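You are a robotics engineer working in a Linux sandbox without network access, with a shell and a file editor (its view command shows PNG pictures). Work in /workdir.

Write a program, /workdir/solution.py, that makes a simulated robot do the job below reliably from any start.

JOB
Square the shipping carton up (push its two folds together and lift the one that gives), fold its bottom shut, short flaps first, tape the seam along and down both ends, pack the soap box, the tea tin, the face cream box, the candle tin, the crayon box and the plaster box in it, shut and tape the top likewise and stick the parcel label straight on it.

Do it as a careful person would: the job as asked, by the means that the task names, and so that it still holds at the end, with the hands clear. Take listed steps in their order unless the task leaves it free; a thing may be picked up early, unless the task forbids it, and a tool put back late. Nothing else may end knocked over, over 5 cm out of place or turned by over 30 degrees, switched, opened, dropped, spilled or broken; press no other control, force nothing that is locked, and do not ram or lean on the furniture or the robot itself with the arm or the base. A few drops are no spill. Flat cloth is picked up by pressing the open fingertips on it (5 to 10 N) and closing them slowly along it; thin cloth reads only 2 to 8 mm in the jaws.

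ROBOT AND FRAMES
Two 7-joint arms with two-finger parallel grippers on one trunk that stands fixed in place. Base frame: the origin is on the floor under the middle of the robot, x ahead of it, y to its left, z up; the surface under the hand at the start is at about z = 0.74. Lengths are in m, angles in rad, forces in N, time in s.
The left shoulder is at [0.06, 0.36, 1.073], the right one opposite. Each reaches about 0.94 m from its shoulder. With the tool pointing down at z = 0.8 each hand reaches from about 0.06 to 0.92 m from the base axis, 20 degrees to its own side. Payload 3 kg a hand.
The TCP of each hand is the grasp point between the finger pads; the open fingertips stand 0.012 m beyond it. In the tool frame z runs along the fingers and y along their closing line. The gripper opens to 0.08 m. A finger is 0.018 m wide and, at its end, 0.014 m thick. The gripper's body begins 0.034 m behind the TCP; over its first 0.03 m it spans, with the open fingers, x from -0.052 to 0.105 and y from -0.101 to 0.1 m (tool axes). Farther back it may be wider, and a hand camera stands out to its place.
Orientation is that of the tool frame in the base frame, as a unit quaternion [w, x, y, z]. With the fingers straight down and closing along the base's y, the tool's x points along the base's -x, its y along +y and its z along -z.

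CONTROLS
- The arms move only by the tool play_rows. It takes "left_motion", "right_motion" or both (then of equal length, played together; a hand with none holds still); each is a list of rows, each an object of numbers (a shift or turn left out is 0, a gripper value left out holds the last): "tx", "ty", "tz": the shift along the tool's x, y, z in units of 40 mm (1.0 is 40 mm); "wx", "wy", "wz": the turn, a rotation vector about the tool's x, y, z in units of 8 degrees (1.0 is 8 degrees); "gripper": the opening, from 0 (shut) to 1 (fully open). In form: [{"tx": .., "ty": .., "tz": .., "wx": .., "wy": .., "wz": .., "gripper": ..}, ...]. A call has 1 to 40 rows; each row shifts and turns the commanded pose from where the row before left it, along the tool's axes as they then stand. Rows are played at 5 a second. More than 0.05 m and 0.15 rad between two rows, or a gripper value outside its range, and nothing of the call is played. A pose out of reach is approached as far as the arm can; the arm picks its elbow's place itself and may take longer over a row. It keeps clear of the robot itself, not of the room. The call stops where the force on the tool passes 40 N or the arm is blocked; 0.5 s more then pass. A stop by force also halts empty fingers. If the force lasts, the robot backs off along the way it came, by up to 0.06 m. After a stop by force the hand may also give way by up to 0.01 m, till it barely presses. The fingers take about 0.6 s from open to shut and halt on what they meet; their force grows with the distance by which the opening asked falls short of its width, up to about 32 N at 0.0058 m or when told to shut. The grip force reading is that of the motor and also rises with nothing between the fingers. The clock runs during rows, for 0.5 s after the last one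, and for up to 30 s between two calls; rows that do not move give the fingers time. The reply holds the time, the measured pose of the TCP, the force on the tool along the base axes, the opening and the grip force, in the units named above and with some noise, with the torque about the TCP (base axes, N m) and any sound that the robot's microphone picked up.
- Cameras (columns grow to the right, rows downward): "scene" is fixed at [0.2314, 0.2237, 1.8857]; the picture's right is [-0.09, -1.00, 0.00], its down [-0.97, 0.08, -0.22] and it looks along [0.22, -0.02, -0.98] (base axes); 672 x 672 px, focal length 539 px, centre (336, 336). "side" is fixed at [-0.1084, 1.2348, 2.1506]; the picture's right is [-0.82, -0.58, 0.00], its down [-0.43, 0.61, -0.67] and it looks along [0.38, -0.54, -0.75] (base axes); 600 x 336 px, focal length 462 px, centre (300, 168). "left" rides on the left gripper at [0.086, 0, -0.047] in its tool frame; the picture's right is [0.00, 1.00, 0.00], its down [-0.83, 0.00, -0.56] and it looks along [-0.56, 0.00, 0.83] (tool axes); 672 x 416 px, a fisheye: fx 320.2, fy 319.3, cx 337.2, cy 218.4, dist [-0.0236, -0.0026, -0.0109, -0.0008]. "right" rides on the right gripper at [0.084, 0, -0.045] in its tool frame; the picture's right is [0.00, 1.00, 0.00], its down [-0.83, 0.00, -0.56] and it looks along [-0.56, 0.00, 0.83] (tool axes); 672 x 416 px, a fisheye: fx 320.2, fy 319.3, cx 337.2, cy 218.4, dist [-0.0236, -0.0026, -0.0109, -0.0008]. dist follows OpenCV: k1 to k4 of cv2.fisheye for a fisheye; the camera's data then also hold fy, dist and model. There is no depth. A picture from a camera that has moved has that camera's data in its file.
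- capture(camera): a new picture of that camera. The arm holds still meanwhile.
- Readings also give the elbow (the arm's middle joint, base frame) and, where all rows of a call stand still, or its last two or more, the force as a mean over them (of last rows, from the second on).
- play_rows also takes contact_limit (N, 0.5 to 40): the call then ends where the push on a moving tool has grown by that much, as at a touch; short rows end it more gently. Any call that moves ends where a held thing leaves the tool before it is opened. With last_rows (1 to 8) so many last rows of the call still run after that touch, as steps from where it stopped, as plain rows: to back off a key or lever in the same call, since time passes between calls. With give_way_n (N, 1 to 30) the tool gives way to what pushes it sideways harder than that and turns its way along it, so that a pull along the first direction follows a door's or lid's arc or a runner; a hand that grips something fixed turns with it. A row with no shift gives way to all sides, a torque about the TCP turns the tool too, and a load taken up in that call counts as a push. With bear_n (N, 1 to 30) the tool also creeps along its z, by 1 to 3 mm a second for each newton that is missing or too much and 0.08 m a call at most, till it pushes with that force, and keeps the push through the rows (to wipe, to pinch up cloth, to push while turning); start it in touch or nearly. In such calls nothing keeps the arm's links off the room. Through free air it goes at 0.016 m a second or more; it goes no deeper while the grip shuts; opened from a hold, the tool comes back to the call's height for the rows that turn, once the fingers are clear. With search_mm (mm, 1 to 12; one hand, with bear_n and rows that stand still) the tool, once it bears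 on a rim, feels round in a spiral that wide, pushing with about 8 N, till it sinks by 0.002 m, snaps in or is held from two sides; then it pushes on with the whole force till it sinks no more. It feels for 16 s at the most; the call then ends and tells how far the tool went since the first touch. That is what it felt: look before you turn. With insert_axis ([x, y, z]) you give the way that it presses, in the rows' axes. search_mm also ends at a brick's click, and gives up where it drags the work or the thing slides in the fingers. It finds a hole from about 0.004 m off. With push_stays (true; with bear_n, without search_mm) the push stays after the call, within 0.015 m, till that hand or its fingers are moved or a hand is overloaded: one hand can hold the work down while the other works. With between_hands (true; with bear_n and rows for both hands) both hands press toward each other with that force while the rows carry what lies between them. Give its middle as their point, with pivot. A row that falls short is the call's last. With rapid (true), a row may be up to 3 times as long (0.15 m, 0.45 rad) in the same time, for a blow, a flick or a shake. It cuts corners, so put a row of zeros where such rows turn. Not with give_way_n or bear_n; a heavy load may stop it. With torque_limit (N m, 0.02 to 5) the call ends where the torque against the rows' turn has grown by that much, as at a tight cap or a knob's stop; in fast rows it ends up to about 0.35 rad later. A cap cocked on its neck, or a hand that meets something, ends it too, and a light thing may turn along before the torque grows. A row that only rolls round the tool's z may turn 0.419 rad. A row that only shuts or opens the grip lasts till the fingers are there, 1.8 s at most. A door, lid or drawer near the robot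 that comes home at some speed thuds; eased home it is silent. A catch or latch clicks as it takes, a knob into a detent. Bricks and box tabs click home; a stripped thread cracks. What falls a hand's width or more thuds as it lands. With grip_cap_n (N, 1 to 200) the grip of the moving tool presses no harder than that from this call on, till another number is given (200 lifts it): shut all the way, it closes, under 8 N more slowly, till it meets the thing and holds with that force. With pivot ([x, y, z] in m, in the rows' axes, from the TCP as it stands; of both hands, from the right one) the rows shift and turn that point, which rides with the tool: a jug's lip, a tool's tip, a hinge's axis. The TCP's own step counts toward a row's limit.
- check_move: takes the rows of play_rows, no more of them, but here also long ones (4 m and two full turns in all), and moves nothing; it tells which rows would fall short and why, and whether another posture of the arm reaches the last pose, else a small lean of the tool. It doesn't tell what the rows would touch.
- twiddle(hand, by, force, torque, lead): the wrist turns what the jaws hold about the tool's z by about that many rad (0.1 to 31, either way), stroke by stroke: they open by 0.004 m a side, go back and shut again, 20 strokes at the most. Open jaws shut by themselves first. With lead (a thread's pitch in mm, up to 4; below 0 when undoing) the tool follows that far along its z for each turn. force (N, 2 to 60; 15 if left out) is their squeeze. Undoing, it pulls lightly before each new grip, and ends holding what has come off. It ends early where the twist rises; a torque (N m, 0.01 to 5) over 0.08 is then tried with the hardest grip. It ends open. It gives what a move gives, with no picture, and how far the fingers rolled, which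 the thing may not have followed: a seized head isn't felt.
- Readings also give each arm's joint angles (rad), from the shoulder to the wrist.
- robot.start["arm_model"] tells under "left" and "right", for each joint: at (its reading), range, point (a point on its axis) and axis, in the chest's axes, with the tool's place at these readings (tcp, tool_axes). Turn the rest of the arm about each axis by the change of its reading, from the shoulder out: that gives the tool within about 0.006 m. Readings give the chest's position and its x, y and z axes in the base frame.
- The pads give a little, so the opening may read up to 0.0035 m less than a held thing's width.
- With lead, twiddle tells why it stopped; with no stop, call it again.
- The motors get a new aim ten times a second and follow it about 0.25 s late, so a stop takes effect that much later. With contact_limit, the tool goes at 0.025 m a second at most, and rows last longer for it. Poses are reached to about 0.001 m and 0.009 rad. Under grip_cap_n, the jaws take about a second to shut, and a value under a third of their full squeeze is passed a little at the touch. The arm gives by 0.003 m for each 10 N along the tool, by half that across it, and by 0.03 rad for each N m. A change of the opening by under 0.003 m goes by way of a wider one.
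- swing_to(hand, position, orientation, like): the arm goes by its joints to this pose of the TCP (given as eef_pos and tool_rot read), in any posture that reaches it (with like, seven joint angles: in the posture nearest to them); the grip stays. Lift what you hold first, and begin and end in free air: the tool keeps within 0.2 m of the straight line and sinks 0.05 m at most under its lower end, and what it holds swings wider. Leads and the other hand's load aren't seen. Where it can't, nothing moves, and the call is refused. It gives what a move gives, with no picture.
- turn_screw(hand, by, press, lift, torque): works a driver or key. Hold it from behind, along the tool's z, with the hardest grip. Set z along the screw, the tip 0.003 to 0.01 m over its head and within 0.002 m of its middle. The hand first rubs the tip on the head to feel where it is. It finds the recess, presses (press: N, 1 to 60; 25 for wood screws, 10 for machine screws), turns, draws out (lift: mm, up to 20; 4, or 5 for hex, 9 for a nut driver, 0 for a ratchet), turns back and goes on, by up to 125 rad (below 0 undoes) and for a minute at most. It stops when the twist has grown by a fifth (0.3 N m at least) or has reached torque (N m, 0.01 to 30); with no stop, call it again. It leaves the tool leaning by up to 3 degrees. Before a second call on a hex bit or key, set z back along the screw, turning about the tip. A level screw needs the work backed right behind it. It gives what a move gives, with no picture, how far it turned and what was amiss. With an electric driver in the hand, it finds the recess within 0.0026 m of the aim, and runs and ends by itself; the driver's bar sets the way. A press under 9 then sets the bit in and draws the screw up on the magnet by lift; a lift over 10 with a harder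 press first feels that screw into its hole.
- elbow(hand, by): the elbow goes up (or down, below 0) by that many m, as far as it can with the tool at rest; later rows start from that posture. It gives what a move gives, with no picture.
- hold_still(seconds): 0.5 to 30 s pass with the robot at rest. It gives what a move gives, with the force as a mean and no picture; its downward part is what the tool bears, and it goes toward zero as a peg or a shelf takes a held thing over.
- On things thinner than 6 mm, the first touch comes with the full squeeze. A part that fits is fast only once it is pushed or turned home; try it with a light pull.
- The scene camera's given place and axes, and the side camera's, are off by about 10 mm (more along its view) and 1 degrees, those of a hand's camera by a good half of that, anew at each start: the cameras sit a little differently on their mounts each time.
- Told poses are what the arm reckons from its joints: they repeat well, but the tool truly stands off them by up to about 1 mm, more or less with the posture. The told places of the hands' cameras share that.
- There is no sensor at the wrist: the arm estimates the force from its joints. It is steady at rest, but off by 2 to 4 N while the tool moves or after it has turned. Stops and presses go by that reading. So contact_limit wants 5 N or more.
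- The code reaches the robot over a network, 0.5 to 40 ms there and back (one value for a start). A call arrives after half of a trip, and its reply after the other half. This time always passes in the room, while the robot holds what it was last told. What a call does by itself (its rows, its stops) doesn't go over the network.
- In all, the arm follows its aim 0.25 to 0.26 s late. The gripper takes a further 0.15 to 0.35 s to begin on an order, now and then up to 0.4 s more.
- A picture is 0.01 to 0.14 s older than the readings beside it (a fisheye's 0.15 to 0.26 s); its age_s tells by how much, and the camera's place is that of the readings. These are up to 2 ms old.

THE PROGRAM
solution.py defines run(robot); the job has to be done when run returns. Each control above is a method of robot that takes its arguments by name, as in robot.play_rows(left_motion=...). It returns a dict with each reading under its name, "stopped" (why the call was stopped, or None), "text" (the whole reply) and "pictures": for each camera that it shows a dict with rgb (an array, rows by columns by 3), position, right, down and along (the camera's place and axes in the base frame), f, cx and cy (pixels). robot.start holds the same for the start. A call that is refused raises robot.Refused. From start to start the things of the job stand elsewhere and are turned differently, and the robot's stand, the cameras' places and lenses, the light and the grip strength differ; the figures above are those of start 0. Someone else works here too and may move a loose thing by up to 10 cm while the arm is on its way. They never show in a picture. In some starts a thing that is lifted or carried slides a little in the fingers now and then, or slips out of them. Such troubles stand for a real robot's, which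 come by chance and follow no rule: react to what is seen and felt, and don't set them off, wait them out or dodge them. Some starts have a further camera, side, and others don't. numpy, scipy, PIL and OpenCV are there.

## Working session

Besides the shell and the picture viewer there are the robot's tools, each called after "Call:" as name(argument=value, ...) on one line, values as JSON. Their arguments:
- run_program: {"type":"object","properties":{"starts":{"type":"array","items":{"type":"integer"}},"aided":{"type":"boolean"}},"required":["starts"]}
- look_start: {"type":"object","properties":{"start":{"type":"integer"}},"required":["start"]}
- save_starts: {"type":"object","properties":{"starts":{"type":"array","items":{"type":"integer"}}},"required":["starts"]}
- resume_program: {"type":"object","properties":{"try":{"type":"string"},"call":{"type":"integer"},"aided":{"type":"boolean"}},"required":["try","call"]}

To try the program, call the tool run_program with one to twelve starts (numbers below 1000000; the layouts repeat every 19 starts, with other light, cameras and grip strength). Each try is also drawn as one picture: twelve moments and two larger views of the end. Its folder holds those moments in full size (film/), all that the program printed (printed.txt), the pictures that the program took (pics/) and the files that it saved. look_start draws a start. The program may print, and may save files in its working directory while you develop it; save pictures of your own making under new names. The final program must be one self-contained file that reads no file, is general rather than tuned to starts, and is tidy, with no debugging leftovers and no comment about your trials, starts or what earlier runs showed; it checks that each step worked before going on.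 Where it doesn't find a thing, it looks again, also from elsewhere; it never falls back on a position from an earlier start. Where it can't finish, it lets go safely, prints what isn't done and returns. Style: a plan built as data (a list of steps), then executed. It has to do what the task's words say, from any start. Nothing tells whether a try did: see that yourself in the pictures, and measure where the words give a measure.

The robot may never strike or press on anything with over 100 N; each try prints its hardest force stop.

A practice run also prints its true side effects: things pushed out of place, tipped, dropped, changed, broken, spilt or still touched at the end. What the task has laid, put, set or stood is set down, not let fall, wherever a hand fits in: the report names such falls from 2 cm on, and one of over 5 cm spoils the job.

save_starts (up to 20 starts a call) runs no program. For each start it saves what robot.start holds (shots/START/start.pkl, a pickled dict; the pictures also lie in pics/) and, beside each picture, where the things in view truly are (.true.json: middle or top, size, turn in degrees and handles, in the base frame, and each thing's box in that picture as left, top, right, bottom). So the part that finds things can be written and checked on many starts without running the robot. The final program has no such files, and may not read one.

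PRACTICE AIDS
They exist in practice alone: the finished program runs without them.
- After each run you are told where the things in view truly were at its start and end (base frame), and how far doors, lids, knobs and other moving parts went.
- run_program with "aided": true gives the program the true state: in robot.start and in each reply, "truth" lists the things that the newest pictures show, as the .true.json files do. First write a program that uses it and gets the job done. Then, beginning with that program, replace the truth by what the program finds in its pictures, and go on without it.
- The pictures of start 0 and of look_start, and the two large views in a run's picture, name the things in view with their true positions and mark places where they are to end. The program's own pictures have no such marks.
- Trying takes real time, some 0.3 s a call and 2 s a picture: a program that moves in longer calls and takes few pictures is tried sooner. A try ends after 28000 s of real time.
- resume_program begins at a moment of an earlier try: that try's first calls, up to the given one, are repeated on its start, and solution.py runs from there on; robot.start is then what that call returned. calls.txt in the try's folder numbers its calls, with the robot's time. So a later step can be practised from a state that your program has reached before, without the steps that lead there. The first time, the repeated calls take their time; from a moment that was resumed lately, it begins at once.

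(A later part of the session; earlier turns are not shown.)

```bash
cd /workdir && sed -n 1,192p src/h_job.py
```

```text
# ---------------------------------------------------------------------------- the job

# Where the left and right hand look over the table from: x, y, z, yaw, pitch, roll.
ROUND = (((0.42, 0.45, 1.12, 0, 0, 0), (0.42, -0.12, 1.12, 0, 0, 0)),
         ((0.50, 0.50, 1.08, 0, 40, 0), (0.52, 0.05, 1.08, 0, 32, 0)),
         ((0.50, 0.62, 1.08, -20, 15, -30), (0.50, -0.10, 1.10, -45, 10, -25)),
         ((0.50, 0.32, 1.10, 45, 10, 25), (0.52, -0.28, 1.06, 0, 40, 0)),
         ((0.52, 0.20, 1.10, -30, 25, 0), (0.45, -0.20, 1.10, 30, 15, 15)))
SQUEEZE = 0.0085
WAIST = shift(z=-0.04) @ turn(Z, -90)  # midway between hands on the carton's long walls


def hands_at(*poses):
    return np.concatenate([placed(tool, hand_balls()) for tool in poses])


def border_balls(corners):
    return np.pad(outline(corners, 0.025)[:, 0], ((0, 0), (0, 1)))


class Job:
    """The steps of the job, and what is known of the things."""

    def __init__(self, robot):
        self.rig = Rig(robot)
        self.eyes = Eyes(self.rig)
        self.table = self.tray = self.leaflet = self.gun = self.label = self.flat = self.carton = None
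        self.gun_home = self.carton_home = self.pinch = None
        self.gun_lost, self.rescues = False, 0
        self.gun_slip = pose()  # how far the gun has slid along its handle, in the tool's frame
        self.items = {}  # those that are still to be packed, by name
        self.tried, self.jumbled = set(), False
        self.otherwise = []  # other ways in which the carton may stand
        self.put_down = {}  # for each hand that holds something, how to put that down
        self.strips, self.flaws = Counter(), []

    # ------------------------------------------------------------------------ looking

    def look_round(self, aside):
        views = []
        for stations in ROUND:
            self.rig.reach(*(pose(vec(x, y, z) + aside) @ turn(X, roll) @ turn(Z, yaw) @ turn(Y, pitch) @ DOWN
                             for x, y, z, yaw, pitch, roll in stations))
            views += self.eyes.take()
        return views

    def survey(self):
        """Looks over the table, and again from elsewhere while something is missing."""
        views = []
        for aside in ((0, 0, 0), (0.03, 0.07, -0.03), (-0.04, -0.04, 0.05)):
            views += self.look_round(aside)
            missing = self.take_stock(self.eyes.calibrate(views))
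            if not missing:
                return
        raise Trouble("not found: " + ", ".join(missing))

    def take_stock(self, views):
        """Finds everything in these views; returns the names of what is not there."""
        top = TopView(views, TABLE + 0.005)
        self.table, self.leaflet = find_table(top), find_leaflet(top)
        area = table_area(self.table)
        self.flat, self.gun, self.label = (find(views, **area) for find in (find_flat, find_gun, find_label))
        self.items = {item.name: find_item([item], views, **area) for item in ITEMS}
        things = {"leaflet": self.leaflet, "carton": self.flat, "tape gun": self.gun, "label": self.label, **self.items}
        missing = [name for name, place in things.items() if place is None]
        if not missing:
            self.tray = find_tray(views, [item.place for item in self.items.values()])
            self.rig.room = {**furniture(self.table), "tray": tray_boxes(self.tray), "gun": gun_boxes(self.gun),
                             "leaflet": leaflet_boxes(self.leaflet), "feeder": feeder_boxes(self.label),
                             "items": [item.box() for item in self.items.values()]}
        return missing

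    def locate(self, name, find, near, *hands):
        """Finds a thing from where these hands are or, failing that, from elsewhere."""
        found = find(self.eyes.snap(*hands))
        for bearing, slope in ((45, 60), (75, 50), (30, 40)):
            if found is None:
                for hand in hands:
                    self.rig.reach(**{hand: look_pose(near[:3, 3], -own_side(hand) * bearing, slope, 0.42)})
                found = find(self.eyes.snap(*hands))
        if found is None:
            raise Trouble(f"the {name} is not to be seen")
        return found

    def vantage(self, hand, target, bearings, slopes, distances):
        """A pose to look at the target from that suits the arm; earlier choices are preferred."""
        ways = [[look_pose(target, *choice)] for choice in itertools.product(bearings, slopes, distances)]
        gaps = [clearance(hands_at(*way), self.rig.boxes()) for way in ways]
        return self.rig.easiest(hand, ways, [10 * max(0.02 - gap, 0) + k / 500 for k, gap in enumerate(gaps)])

    def expect(self, carton, *otherwise):
        self.carton, self.otherwise, self.rig.room["carton"] = carton, otherwise, carton.boxes()

    def watch(self, hand, distance=0.36):
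        middle = apply(self.carton.frame, (0, 0, -0.03))
        bearing = np.interp(middle[0], (0.40, 0.52), (-88, -60)) if hand == "left" else 60
        return look_pose(middle, bearing, 45, distance)

    def locate_carton(self, *hands):
        guesses = [self.carton, *self.otherwise]
        self.expect(self.locate("carton", lambda views: find_carton(views, *guesses), self.carton.frame, *hands))
        return self.carton

    def see_carton(self):
        self.rig.reach(*map(self.watch, HANDS))
        return self.locate_carton(*HANDS)

    def see_flaps_again(self):
        """Looks at the carton, whose flaps may have sprung back."""
        sprung = self.carton._replace(upper=np.minimum(self.carton.upper, (70, 70, 50, 50)), taped=False)
        self.expect(self.carton, sprung, *self.otherwise[-4:])
        return self.see_carton()

    # ------------------------------------------------------------------------ after a trouble

    def lift_clear(self, *hands):
        rig = self.rig
        rig.retreat(**{hand: lifted(rig.aim[hand], np.clip(TABLE + 0.33 - rig.aim[hand][2, 3], 0, 0.2))
                       for hand in hands}, speed=0.08)

    def let_go(self, *hands):
        """Puts down what these hands hold, opens them and lifts them clear."""
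        rig = self.rig
        for hand in hands:
            if hand in self.put_down:
                self.put_down[hand]()
                self.release(hand, rig.opening(hand) + 0.014)
            elif rig.opening(hand) < 0.06:
                rig.jaws(hand, rig.opening(hand) + 0.01)
        self.lift_clear(*hands)

    def release(self, hand, opening):
        self.rig.jaws(hand, opening)
        self.rig.load[hand] = NO_BALLS
        del self.put_down[hand]

    def recover(self, keeps):
        """Frees the hands, but for one that keeps its hold, and sees that gun and carton are in their places."""
        if self.gun_lost:
            keeps = None
        self.let_go(*(hand for hand in HANDS if hand != keeps))
        if self.carton and not keeps:
            self.see_flaps_again()
            if self.gun_lost and self.rescues < 3:
                self.rescues += 1
                self.rescue_gun()
                self.see_flaps_again()
            if self.astray():
                self.bring()

    def astray(self, distance=0.03, angle=7):
        if self.carton_home is None:
            return False
        return np.greater(apart(self.carton.frame, self.carton_home), (distance, angle)).any()

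    # ------------------------------------------------------------------------ choosing places

    def free_spot(self, balls, near, yaws, inset, extra=lambda spot: 0):
        """A frame on the table, close to the given one, at which the balls are clear of everything."""
        edge, others = self.table[0, 3], self.rig.boxes(but=("table", "carton", "shelf", "stand"))
        places = np.array(list(itertools.product(max(edge + inset, 0.45) + np.arange(0, 0.13, 0.01),
                                                 near[1, 3] + np.arange(-0.2, 0.201, 0.01), [TABLE], [0])))
        spots = []
        for yaw in yaws:
            gaps = clearance(placed(turn(Z, yaw), balls) + places[:, None], others)
            costs = (norm(places[:, :2] - near[:2, 3], axis=1) + abs(wrap(yaw - yaw_of(near))) / 400
                     + 15 * np.maximum(0.008 - gaps, 0) + 2 * np.maximum(0.025 - gaps, 0))
            spots += [(costs[k], level(*places[k, :3], yaw)) for k in np.argsort(costs)[:5]]
        return min(spots, key=lambda spot: spot[0] + extra(spot[1]))[1]

    def work_spot(self):
        """Where the right arm can run the tape gun over the carton from end to end."""
        left, right = (self.rig.arms[hand].shoulder[:2] for hand in HANDS)
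        others = self.rig.boxes(but=("table", "carton", "stand"))
        walls = border_balls(oblong(-0.125, -0.09, 0.125, 0.09, 0.015))
        far_end = lifted(np.concatenate([TAPE_APPROACH, TAPE_CLIMB]), UPRIGHT_RIM - TABLE)
        hand = np.concatenate([hands_at(*far_end), [(*apply(tool, (0, 0, -0.21)), 0.075) for tool in far_end]])

        def cost(spot):
            return (abs(norm(spot[:2, 3] - right) - 0.625) + abs(spot[1, 3] - 0.05) / 3
                    + np.interp(norm(spot[:2, 3] - left), (0.33, 0.38, 0.42, 0.6, 0.8), (0.8, 0.04, 0, 0, 0.2))
                    + 2 * max(self.table[0, 3] + 0.115 - spot[0, 3], 0)
                    + 10 * max(0.01 - clearance(placed(spot, hand), self.rig.room["leaflet"]), 0)
                    + 10 * max(0.045 - clearance(placed(spot, walls), others), 0))

        return min((level(*right, TABLE, bearing) @ shift(distance) @ turn(Z, yaw) for bearing in range(28, 62)
                    for distance, yaw in ((0.595, -44), (0.61, -44), (0.625, -45), (0.64, -46))), key=cost)

    # ------------------------------------------------------------------------ setting the carton up
```

```bash
cd /workdir && sed -n 436,684p src/h_job.py; sed -n 876,942p src/h_job.py
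```

```text
    def see_seam(self):
        frame = self.carton.frame
        self.rig.reach(right=look_pose(apply(frame, (0.03, 0, -0.02)), yaw_of(frame) + 85, 42, 0.36))
        if min(self.locate_carton("right").upper) < 90:
            raise Trouble("a long flap is still open")
        if self.astray():
            raise Trouble("the carton has slid out of the tape gun's reach")

    # ------------------------------------------------------------------------ taping

    def slide_gun(self, goal):
        """Slides the gun on the table with the fingertips, so that the hand's body stays high."""
        rig = self.rig
        start, end = (lifted(gun @ GUN_GRIP, 0.035) for gun in (self.gun, goal))
        rig.reach(right=[lifted(start, 0.035), start, end], jaws={"right": 0.045})
        rig.go(right=start, speed=0.08)
        rig.jaws("right", 0)
        rig.go(right=end, speed=0.05)
        rig.jaws("right", 0.045)
        self.gun, rig.room["gun"] = goal, gun_boxes(goal)

    def see_gun(self):
        """Looks at the gun, which should lie flat and near its place."""
        self.rig.reach(right=self.gun @ shift(0.03, 0, 0.17) @ GUN_GRIP, jaws={"right": 0.045})
        gun = find_gun(self.eyes.snap("right"), **table_area(self.table))
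        if self.gun_home is None:
            self.gun_home = self.gun if gun is None else gun
        self.gun_lost = gun is None or np.greater(apart(gun, self.gun_home), (0.07, 30)).any()
        if self.gun_lost:
            raise Trouble("the tape gun does not lie in its place")
        self.gun, self.rig.room["gun"], self.rescues = gun, gun_boxes(gun), 0

    def seek_gun(self):
        """Looks over the table, up to the tray, for the gun that may have fallen, and then from close by."""
        rig, area = self.rig, table_area(self.table)
        area["high"][1] = self.tray[1, 3] - 0.12
        solids = rig.boxes(but=("gun", "items", "rack", "shelf", "stand"))
        views = self.eyes.corrected(self.look_round(vec(0, 0, 0.06)))
        gun = find_fallen_gun(Space(views, solids), **area)
        middle = apply(self.gun if gun is None else gun, (0.06, 0, 0))
        for bearings in ((0, 20, -20), (70, 50, 90), (-70, -50, -90)):
            with suppress(Trouble):
                rig.reach(right=self.vantage("right", middle, bearings, (60, 72), (0.32, 0.38)))
            views += self.eyes.snap("right")
        gun = find_fallen_gun(Space(views, solids), **area)
        if gun is None:
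            raise Trouble("the tape gun is not to be seen")
        rig.room["gun"] = gun_boxes(gun)
        return gun

    def cramp(self, tools, opening):
        """0 if a hand at these poses has room beside everything but the gun."""
        balls = np.concatenate([placed(tool, hand_balls(opening)) for tool in tools])
        return 10 * max(0.008 - clearance(balls, self.rig.boxes(but=("gun",))), 0)

    def drag_gun(self, gun):
        """Draws the gun into the open by pressing on its top, which also tips over one that stands on edge."""
        rig, up = self.rig, gun[:3, 2] * math.copysign(1, gun[2, 2])
        flat, others = level(*gun[:2, 3], GUN_HEIGHT, yaw_of(gun)), rig.boxes(but=("gun", "table", "stand"))
        top = apply(gun, (0.125, 0.012, 0)) + min(0.029 / (up[2] + 1e-6), 0.066) * Z

        def cost(by):
            gaps = clearance(np.array([placed(pose(by * share) @ gun, GUN_SHAPE) for share in sweep(0, 1, 0.2)]), others)
            return (10 * max(min(gaps[0], 0.02) - gaps.min(), 0) + 5 * max(0.03 - gaps[-1], 0)
                    + 10 * max(self.table[0, 3] + 0.1 - top[0] - by[0], 0) - 0.3 * abs(unit(by) @ up)
                    + min(self.cramp(rescue(pose(by) @ flat, flat, 0, spin)[0][:2], 0.047) for spin in (0, 180))
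                    + apart(pose(by) @ gun, self.gun_home)[0])

        by = min((distance * vec(cos(angle), sin(angle), 0)
                  for distance in (0.06, 0.1, 0.15) for angle in range(0, 360, 15)), key=cost)
        tools = [fingertip(top, turn(np.cross(Z, unit(by)), lean) @ turn(Z, yaw) @ DOWN)
                 for lean in (0, 15, 30) for yaw in range(0, 360, 30)]
        paths = [[lifted(tool, 0.04), tool, pose(by) @ tool] for tool in tools]
        over, tool, _ = rig.easiest("right", paths, [self.cramp(path, 0) + k / 1000 for k, path in enumerate(paths)])
        if self.cramp([tool], 0) > 0.15:
            raise Trouble("the hand does not get at the fallen tape gun")
        rig.reach(right=[over, tool], jaws={"right": 0})
        rig.go(right=lifted(tool, -0.03), contact_limit=6)
        for _ in range(3):
            rig.bear("right", rig.aim["right"], 10)
            rig.retreat(right=pose(by / 3) @ rig.aim["right"], speed=0.05)
        rig.rise("right")

    def rescue_gun(self):
        """Finds the fallen gun, frees it till the hand can take it, and lays it in its place again."""
        rig = self.rig

        def cost(way):
            return rig.effort("right", way[0]) + self.cramp(way[0], 0.047) + rig.effort("right", way[1]) / 2

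        for drags in range(5):
            gun = self.seek_gun()
            rig.reach(left=self.watch("left", 0.42))
            take, lay, load = min((rescue(gun, self.gun_home, lean, spin)
                                   for lean in (0, 20, -20, 40) for spin in (0, 180)), key=cost)
            if cost((take, lay)) < 0.08 + 0.04 * drags:
                break
            self.drag_gun(gun)
        else:
            raise Trouble("the fallen tape gun does not come free")
        rig.reach(right=take, jaws={"right": 0.047})
        rig.go(right=take[1], contact_limit=10)
        if apart(rig.tool("right"), take[1])[0] > 0.008 or not 0.017 < rig.jaws("right", 0) < 0.028:
            raise Trouble("the hand does not get round the fallen tape gun")
        rig.jaws("right", 0.0195)

        def lay_over():
            rig.reach(right=lay)
            rig.go(right=lay[:-1], speed=0.1)
            rig.go(right=lay[-1], contact_limit=10)

        rig.room["gun"], rig.load["right"], self.put_down["right"] = [], load, lay_over
        rig.retreat(right=take[2], speed=0.12)
        lay_over()
        self.release("right", 0.047)
        rig.rise("right")
        self.gun, rig.room["gun"] = self.gun_home, gun_boxes(self.gun_home)
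        self.see_gun()

    def take_gun(self):
        rig = self.rig
        self.see_gun()
        others = rig.boxes(but=("table", "gun"))

        def cramped(gun):
            gap = clearance(placed(gun @ GUN_GRIP, hand_balls(0.045)), others)
            return 10 * max(0.008 - gap, 0) + apart(gun, self.gun)[0]

        free = min((self.gun @ shift(-back) for back in sweep(0, 0.04, 0.01)), key=cramped)
        if apart(free, self.gun)[0] > 0.005:
            self.slide_gun(free)
        grip = self.gun @ GUN_GRIP
        rig.reach(right=[lifted(grip, 0.05), grip])
        rig.go(right=grip, contact_limit=10)
        if apart(rig.tool("right"), grip)[0] > 0.005:
            raise Trouble("the hand does not get round the tape gun")
        if rig.jaws("right", 0) > 0.026:
            rig.rise("right", by=0.002, jaws={"right": 0.04})
            rig.jaws("right", 0)
        if not 0.017 < rig.opening("right") < 0.026:
            raise Trouble("the tape gun is not in the hand")
        rig.room["gun"], rig.load["right"] = [], GUN_SAGGING
        self.put_down["right"], self.gun_slip = self.lower_gun, pose()
        rig.rise("right", by=0.11)

    def lower_gun(self):
        """Lays the gun where it was taken from, by feel, since it may have slid in the fingers."""
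        rig, grip = self.rig, self.gun @ GUN_GRIP @ self.gun_slip
        if rig.opening("right") > 0.01:
            rig.load["right"] = GUN_SAGGING
            rig.reach(right=[lifted(grip, 0.11), grip])
            rig.go(right=lifted(grip, 0.001), contact_limit=16)
        rig.room["gun"] = gun_boxes(self.gun)

    def unhook_gun(self, handle, twist):
        """Lifts the gun while it pries the jaws or twists the hand; True if it did.

        The roller of a gun that has slid out of the fingers a little catches behind the carton's edge.
        """
        rig, rises = self.rig, 0
        while rises < 5 and (rig.opening("right") > handle + 0.0007
                             or apart(rig.tool("right"), rig.aim["right"])[1] > twist):
            rig.rise("right", by=0.005, speed=0.02)
            rises += 1
        return rises > 0

    def start_tape(self):
        """Straightens the gun in the fingers, presses the tape's end on the far wall and rolls up over the edge."""
        rig, frame = self.rig, self.carton.frame
        rig.reach(right=frame @ TAPE_TRACK)
        rig.go(right=frame @ GUN_STRAIGHTEN[1:3], spin=20)
        rig.go(right=frame @ GUN_STRAIGHTEN[3], speed=0.03)
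        rig.go(right=[*frame @ GUN_STRAIGHTEN[4:], *frame @ TAPE_APPROACH], speed=0.18)
        rig.heard.clear()
        handle = rig.opening("right")
        rig.go(right=frame @ TAPE_CLIMB, speed=0.04, spin=25)
        self.unhook_gun(handle, 0.9)
        if "rip" not in rig.heard:
            rig.rise("right", by=0.04)
            raise Trouble("the tape has not stuck to the carton")

    def run_tape(self):
        """Runs the gun along the seam and down the near end, and cuts the tape there.

        The tape ties the gun to the carton, so a stop on the way does not end the run.
        """
        rig, frame = self.rig, self.carton.frame
        brace, rig.load["right"] = frame @ brace_pose(), GUN_STRAIGHT

        def roll(track, **options):
            with suppress(Trouble):
                rig.go(right=frame @ track @ self.gun_slip, **options)

        with suppress(Trouble):
            handle = rig.opening("right")
            for _ in range(3):
                rig.bear("right", lifted(rig.aim["right"], -0.004), 8)
                self.gun_slip = shift(rig.tool("right")[2, 3] - (frame @ TAPE_TOUCH)[2, 3])
                roll(TAPE_ONSET, speed=0.04)
                if not self.unhook_gun(handle, 2):
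                    break
        roll(TAPE_FAR_HALF, speed=0.07)
        with suppress(Trouble):
            rig.rise("left", by=0.03, speed=0.1)
            rig.reach(left=[lifted(brace, 0.03), brace], jaws={"left": OPEN})
            rig.bear("left", brace, 20)
        roll(TAPE_NEAR_HALF, speed=0.15)
        rig.heard.clear()
        roll(TAPE_DESCENT, speed=0.04, spin=18)
        for cut in (TAPE_CUT, *TAPE_CUT_HARDER):
            roll(cut, speed=0.06, spin=18)
            if "snap" in rig.heard:
                break
        roll(TAPE_LEAVE, speed=0.15)
        with suppress(Trouble):
            rig.go(left=frame @ shift(0, 0.06, 0.08) @ brace_pose())
        self.expect(self.carton._replace(taped=True))

    def return_gun(self):
        rig = self.rig
        if self.gun_lost:
            self.flaws.append("put the tape gun back")
            return
        if "right" in self.put_down:
            self.lower_gun()
            self.release("right", 0.045)
        rig.rise("right", by=0.07)
        self.see_gun()
        if np.greater(apart(self.gun, self.gun_home), (0.02, 10)).any():
            self.slide_gun(self.gun_home)
            rig.rise("right", by=0.04)
        self.gun_home = None

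    def check_tape(self, part):
        """Looks at the seam and both its ends.  A gap is given a second strip."""
        rig, frame = self.rig, self.see_flaps_again().frame
        if not self.carton.taped:
            raise Trouble("the flaps have come open")
        near, far = apply(frame, [(x, 0, -0.01) for x in (-0.1, 0.12)])
        beyond = self.vantage("left", far, yaw_of(frame) + vec(-150, -135, -120), (50, 58), (0.2, 0.24))
        rig.reach(beyond, look_pose(near, yaw_of(frame) + 45, 45, 0.26))
        gaps = untaped(self.eyes.snap(), self.carton)
        self.strips[part] += 1
        if gaps and self.strips[part] < 2:
            raise Trouble("no tape is seen on the " + " and ".join(gaps))
        self.flaws += [f"tape the {part}'s {gap}" for gap in gaps]

    # ------------------------------------------------------------------------ packing

TRIES = 6


def shutting(part, depth):
    return [Step(f"fold the {part}'s short flaps", Job.fold_short, (depth,)),
            Step(f"fold the {part}'s long flaps", Job.fold_long),
            Step(f"see that the {part} is shut", Job.see_seam, back=1),
            Step("take the tape gun", Job.take_gun, back=1, keeps="left"),
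            Step(f"start the tape on the {part}'s far end", Job.start_tape, back=2, keeps="left"),
            Step(f"tape the {part}'s seam and near end", Job.run_tape),
            Step("put the tape gun back", Job.return_gun, keeps="right"),
            Step(f"check the {part}'s tape", Job.check_tape, (part,), back=6)]


PLAN = [
    Step("find the things", Job.survey),
    Step("make room round the flat carton", Job.lay_out),
    Step("square the carton up", Job.square, back=1),
    Step("turn its bottom up", Job.upturn),
    Step("bring it into the tape gun's reach", Job.bring),
    *shutting("bottom", 128),
    Step("turn the carton upright", Job.turn_upright),
    Step("bring it into the tape gun's reach", Job.bring),
    Step("spread the top's short flaps", Job.spread, (SHORT,)),
    Step("spread the top's long flaps", Job.spread, (LONG,)),
    *(Step(f"pack the {item.name}", Job.pack, (item,)) for item in ITEMS),
    Step("set the top's short flaps upright", Job.gather, (SHORT, 30)),
    Step("set the top's long flaps upright", Job.gather, (LONG, 0)),
    *shutting("top", 120),
    Step("take the label", Job.take_label, keeps="right"),
    Step("hold it straight over the carton", Job.offer_label, back=1, keeps="right"),
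    Step("lay it on the carton", Job.lay_label, keeps="right"),
    Step("press the label down", Job.press_label),
    Step("check the label", Job.check_label),
]


def execute(job, plan, at=0):
    """Works through the plan; returns the steps that are left undone."""
    troubles, failed = Counter(), None
    while at < len(plan):
        step = plan[at]
        try:
            if failed:
                job.recover(failed.keeps)
                failed = None
            step.action(job, *step.arguments)
            at += 1
        except (Trouble, job.rig.robot.Refused) as trouble:
            print(f"Trouble in the step '{step.title}': {trouble}")
            troubles[at] += 1
            if troubles[at] == TRIES:
                break
            if not failed:
                failed, at = step, at - step.back
    return plan[at:]


def run(robot):
    job = Job(robot)
    undone = [step.title for step in execute(job, PLAN)]
    if undone:
        for hand in HANDS:
            with suppress(Trouble, robot.Refused):
                job.let_go(hand)
    undone = job.flaws + undone
    print("Not done: " + "; ".join(undone) if undone else "The parcel is packed, taped and labelled.")
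```

```bash
cd /workdir && cat src/a_base.py
```

```text
"""Sets up a flat shipping carton, tapes its bottom, packs it, tapes its top and labels it.

The file has four parts: geometry, motion (Arm, Rig), sight (View, Eyes) and the job, whose
steps are listed in PLAN at the end.  Poses are 4 x 4 matrices in the base frame, lengths are
in metres, and angles are in degrees except for joint angles.
"""
import itertools
import math
from collections import Counter, namedtuple
from contextlib import suppress

import cv2
import numpy as np
from scipy.ndimage import maximum_filter1d
from scipy.optimize import least_squares
from scipy.spatial.transform import Rotation

# ---------------------------------------------------------------------------- geometry

X, Y, Z = np.eye(3)
HANDS = ("left", "right")
inv, norm = np.linalg.inv, np.linalg.norm


class Trouble(Exception):
    """A step did not come out as it should."""


class FellShort(Trouble):
    """An arm did not get to its aim."""


def vec(*values):
    return np.array(values, float)


def unit(v):
    return v / norm(v, axis=-1, keepdims=True)


def sin(angle):
    return np.sin(np.radians(angle))


def cos(angle):
    return np.cos(np.radians(angle))


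def pose(position=(0, 0, 0), rotation=np.eye(3)):
    matrix = np.eye(4)
    matrix[:3, :3], matrix[:3, 3] = rotation, position
    return matrix


def shift(x=0.0, y=0.0, z=0.0):
    return pose((x, y, z))


def lifted(frame, by):
    return shift(z=by) @ frame


def turn(axis, angle):
    return pose(rotation=cv2.Rodrigues(axis * math.radians(angle))[0])


def level(x, y, z, yaw):
    """An upright frame, turned about the vertical."""
    return shift(x, y, z) @ turn(Z, yaw)


def axes(z, x):
    """The frame with this z axis whose x axis lies nearest to x."""
    z = unit(z)
    x = unit(x - z * (x @ z))
    return pose(rotation=np.column_stack([x, np.cross(z, x), z]))


def yaw_of(frame):
    return math.degrees(math.atan2(frame[1, 0], frame[0, 0]))


def wrap(angle, period=360):
    return (angle + period / 2) % period - period / 2


def apply(frame, points):
    return np.asarray(points) @ frame[:3, :3].T + frame[:3, 3]


def apart(a, b):
    """The distance and the angle between two poses."""
    cosine = (np.trace(a[:3, :3].T @ b[:3, :3]) - 1) / 2
    return norm(a[:3, 3] - b[:3, 3]), math.degrees(math.acos(np.clip(cosine, -1, 1)))


def between(a, b, share):
    swing = Rotation.from_matrix(a[:3, :3].T @ b[:3, :3]).as_rotvec()
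    return pose(a[:3, 3] + share * (b[:3, 3] - a[:3, 3]),
                a[:3, :3] @ Rotation.from_rotvec(swing * share).as_matrix())


def sweep(start, end, step):
    """Evenly spaced values from start to end, no farther apart than step."""
    return np.linspace(start, end, math.ceil(abs(end - start) / step) + 1)


class Box:
    """A solid between two corners of a frame."""

    def __init__(self, frame, low, high):
        low, high = vec(*low), vec(*high)
        self.frame, self.half = frame @ pose((low + high) / 2), np.abs(high - low) / 2

    def local(self, points):
        return (points - self.frame[:3, 3]) @ self.frame[:3, :3]

    def distance(self, points):
        beyond = np.abs(self.local(points)) - self.half
        return norm(np.maximum(beyond, 0), axis=-1) + np.minimum(beyond.max(-1), 0)

    def entry(self, eye, points):
        """At what share of the way from the eye to each point this box begins; infinite if it is missed."""
        start, half = self.local(eye), np.maximum(self.half - 0.0012, 0.0002)
        way = self.local(points) - start + 1e-12
        a, b = (-half - start) / way, (half - start) / way
        enters, leaves = np.minimum(a, b).max(-1), np.maximum(a, b).min(-1)
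        return np.where((enters < leaves) & (leaves > 0), enters, np.inf)


class Drum(Box):
    """The upright cylinder inside a box."""

    def distance(self, points):
        local = self.local(points)
        beyond = np.stack([norm(local[..., :2], axis=-1), np.abs(local[..., 2])], -1) - self.half[1:]
        return norm(np.maximum(beyond, 0), axis=-1) + np.minimum(beyond.max(-1), 0)


# ---------------------------------------------------------------------------- the things

TABLE = 0.74
TABLE_DEPTH, TABLE_WIDTH = 0.76, 1.2
TRAY_FLOOR = TABLE + 0.004

# The carton's inside.  Its frames have x along its length and y across it.
LENGTH, WIDTH, HEIGHT, CARD = 0.24, 0.17, 0.102, 0.0035
FLAT_TOP = 0.0125
LABEL_LENGTH, LABEL_WIDTH, FEEDER_TOP = 0.114, 0.076, TABLE + 0.075

# A pair of flaps: their outward direction, their hinges' distance from the middle and height
# over the rim, their length, half their width, and the place of the first of them in SIDES.
Flaps = namedtuple("Flaps", "out hinge height length half first")
SHORT = Flaps(X, (LENGTH + CARD) / 2, -0.004, 0.0855, 0.082, 0)
LONG = Flaps(Y, (WIDTH + CARD) / 2, 0.0, 0.0855, 0.118, 2)
SIDES = ((SHORT, -1), (SHORT, 1), (LONG, -1), (LONG, 1))
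UPRIGHT_RIM = TABLE + CARD / 2 + HEIGHT
UPTURNED_RIM = TABLE + LONG.length + HEIGHT
FLOOR = TABLE + 0.0075


class Carton(namedtuple("Carton", "frame skew upper lower taped", defaults=[(0,) * 4, (0,) * 4, False])):
    """The opened carton: the middle of its upper rim, how far it is out of square, how far the upper
    and lower flaps are folded inward (in the order of SIDES), and whether the upper seam is taped."""

    @classmethod
    def lying(cls, flat, angle):
        """The flat carton, once its short walls are raised to this angle."""
        middle = shift(LONG.hinge * cos(angle), -HEIGHT / 2, CARD / 2 + LONG.hinge * sin(angle))
        return cls(flat @ middle @ turn(X, 90), 90 - angle)

    def panels(self):
        """Wall, upper and lower flap of each side: a frame on its hinge, half its width, its length."""
        across = vec(sin(self.skew), cos(self.skew), 0)
        for (flaps, side), upper, lower in zip(SIDES, self.upper, self.lower):
            out, along = (X, across) if flaps is SHORT else (across, -X)
            wall = self.frame @ pose(side * flaps.hinge * out + flaps.height * Z) @ axes(Z, side * along)
            foot = wall @ shift(z=-HEIGHT - 2 * flaps.height)
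            yield foot, SHORT.hinge + LONG.hinge - flaps.hinge, HEIGHT + 2 * flaps.height
            yield wall @ turn(X, -upper), flaps.half, flaps.length
            yield foot @ turn(X, lower - 180), flaps.half, flaps.length

    def boxes(self):
        return [Box(frame, (-half, -CARD / 2, 0), (half, CARD / 2, length)) for frame, half, length in self.panels()]


# The tape gun's frame: the middle of its handle, x toward the roller, z up as it lies.
GUN_HEIGHT = TABLE + 0.029
ROLL, ROLL_RADIUS, CORE_RADIUS = vec(0.130, 0.026, 0.024), 0.054, 0.037
ROLLER = vec(0.235, -0.033, 0)


class Item(namedtuple("Item", "name colour size shape row side place", defaults=[None])):
    """A thing to be packed.  It is gripped across its second size; row and side say where it goes,
    along and across the carton; place is the middle of its foot."""

    def restings(self):
        """As it stands, and on each side that it may fall on."""
        length, width, height = self.size
        sizes = [(length, height, width)] + [(height, width, length)] * (length > width)
        return [self] + [self._replace(size=size, shape=self.shape.replace("tin", "lying tin")) for size in sizes]

    def turns(self):
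        """The turns after which it looks the same."""
        return range(0, 360, 15 if self.shape == "tin" else 90 if self.size[0] == self.size[1] else 180)

    def box(self):
        solid = Drum if self.shape == "tin" else Box
        return solid(self.place, vec(*self.size) * (-0.5, -0.5, 0), vec(*self.size) * (0.5, 0.5, 1))


SOAP = Item("soap box", "yellow", (0.075, 0.048, 0.028), "box", 1, -1)
TEA = Item("tea tin", "green", (0.050, 0.050, 0.042), "tin", 1, 1)
CREAM = Item("face cream box", "pink", (0.048, 0.048, 0.042), "box", -1, 1)
CANDLE = Item("candle tin", "purple", (0.052, 0.052, 0.034), "tin", 0, 1)
CRAYONS = Item("crayon box", "orange", (0.078, 0.045, 0.020), "box", -1, -1)
PLASTERS = Item("plaster box", "blue", (0.070, 0.044, 0.026), "box", 0, -1)
ITEMS = (SOAP, TEA, CREAM, CANDLE, CRAYONS, PLASTERS)
```

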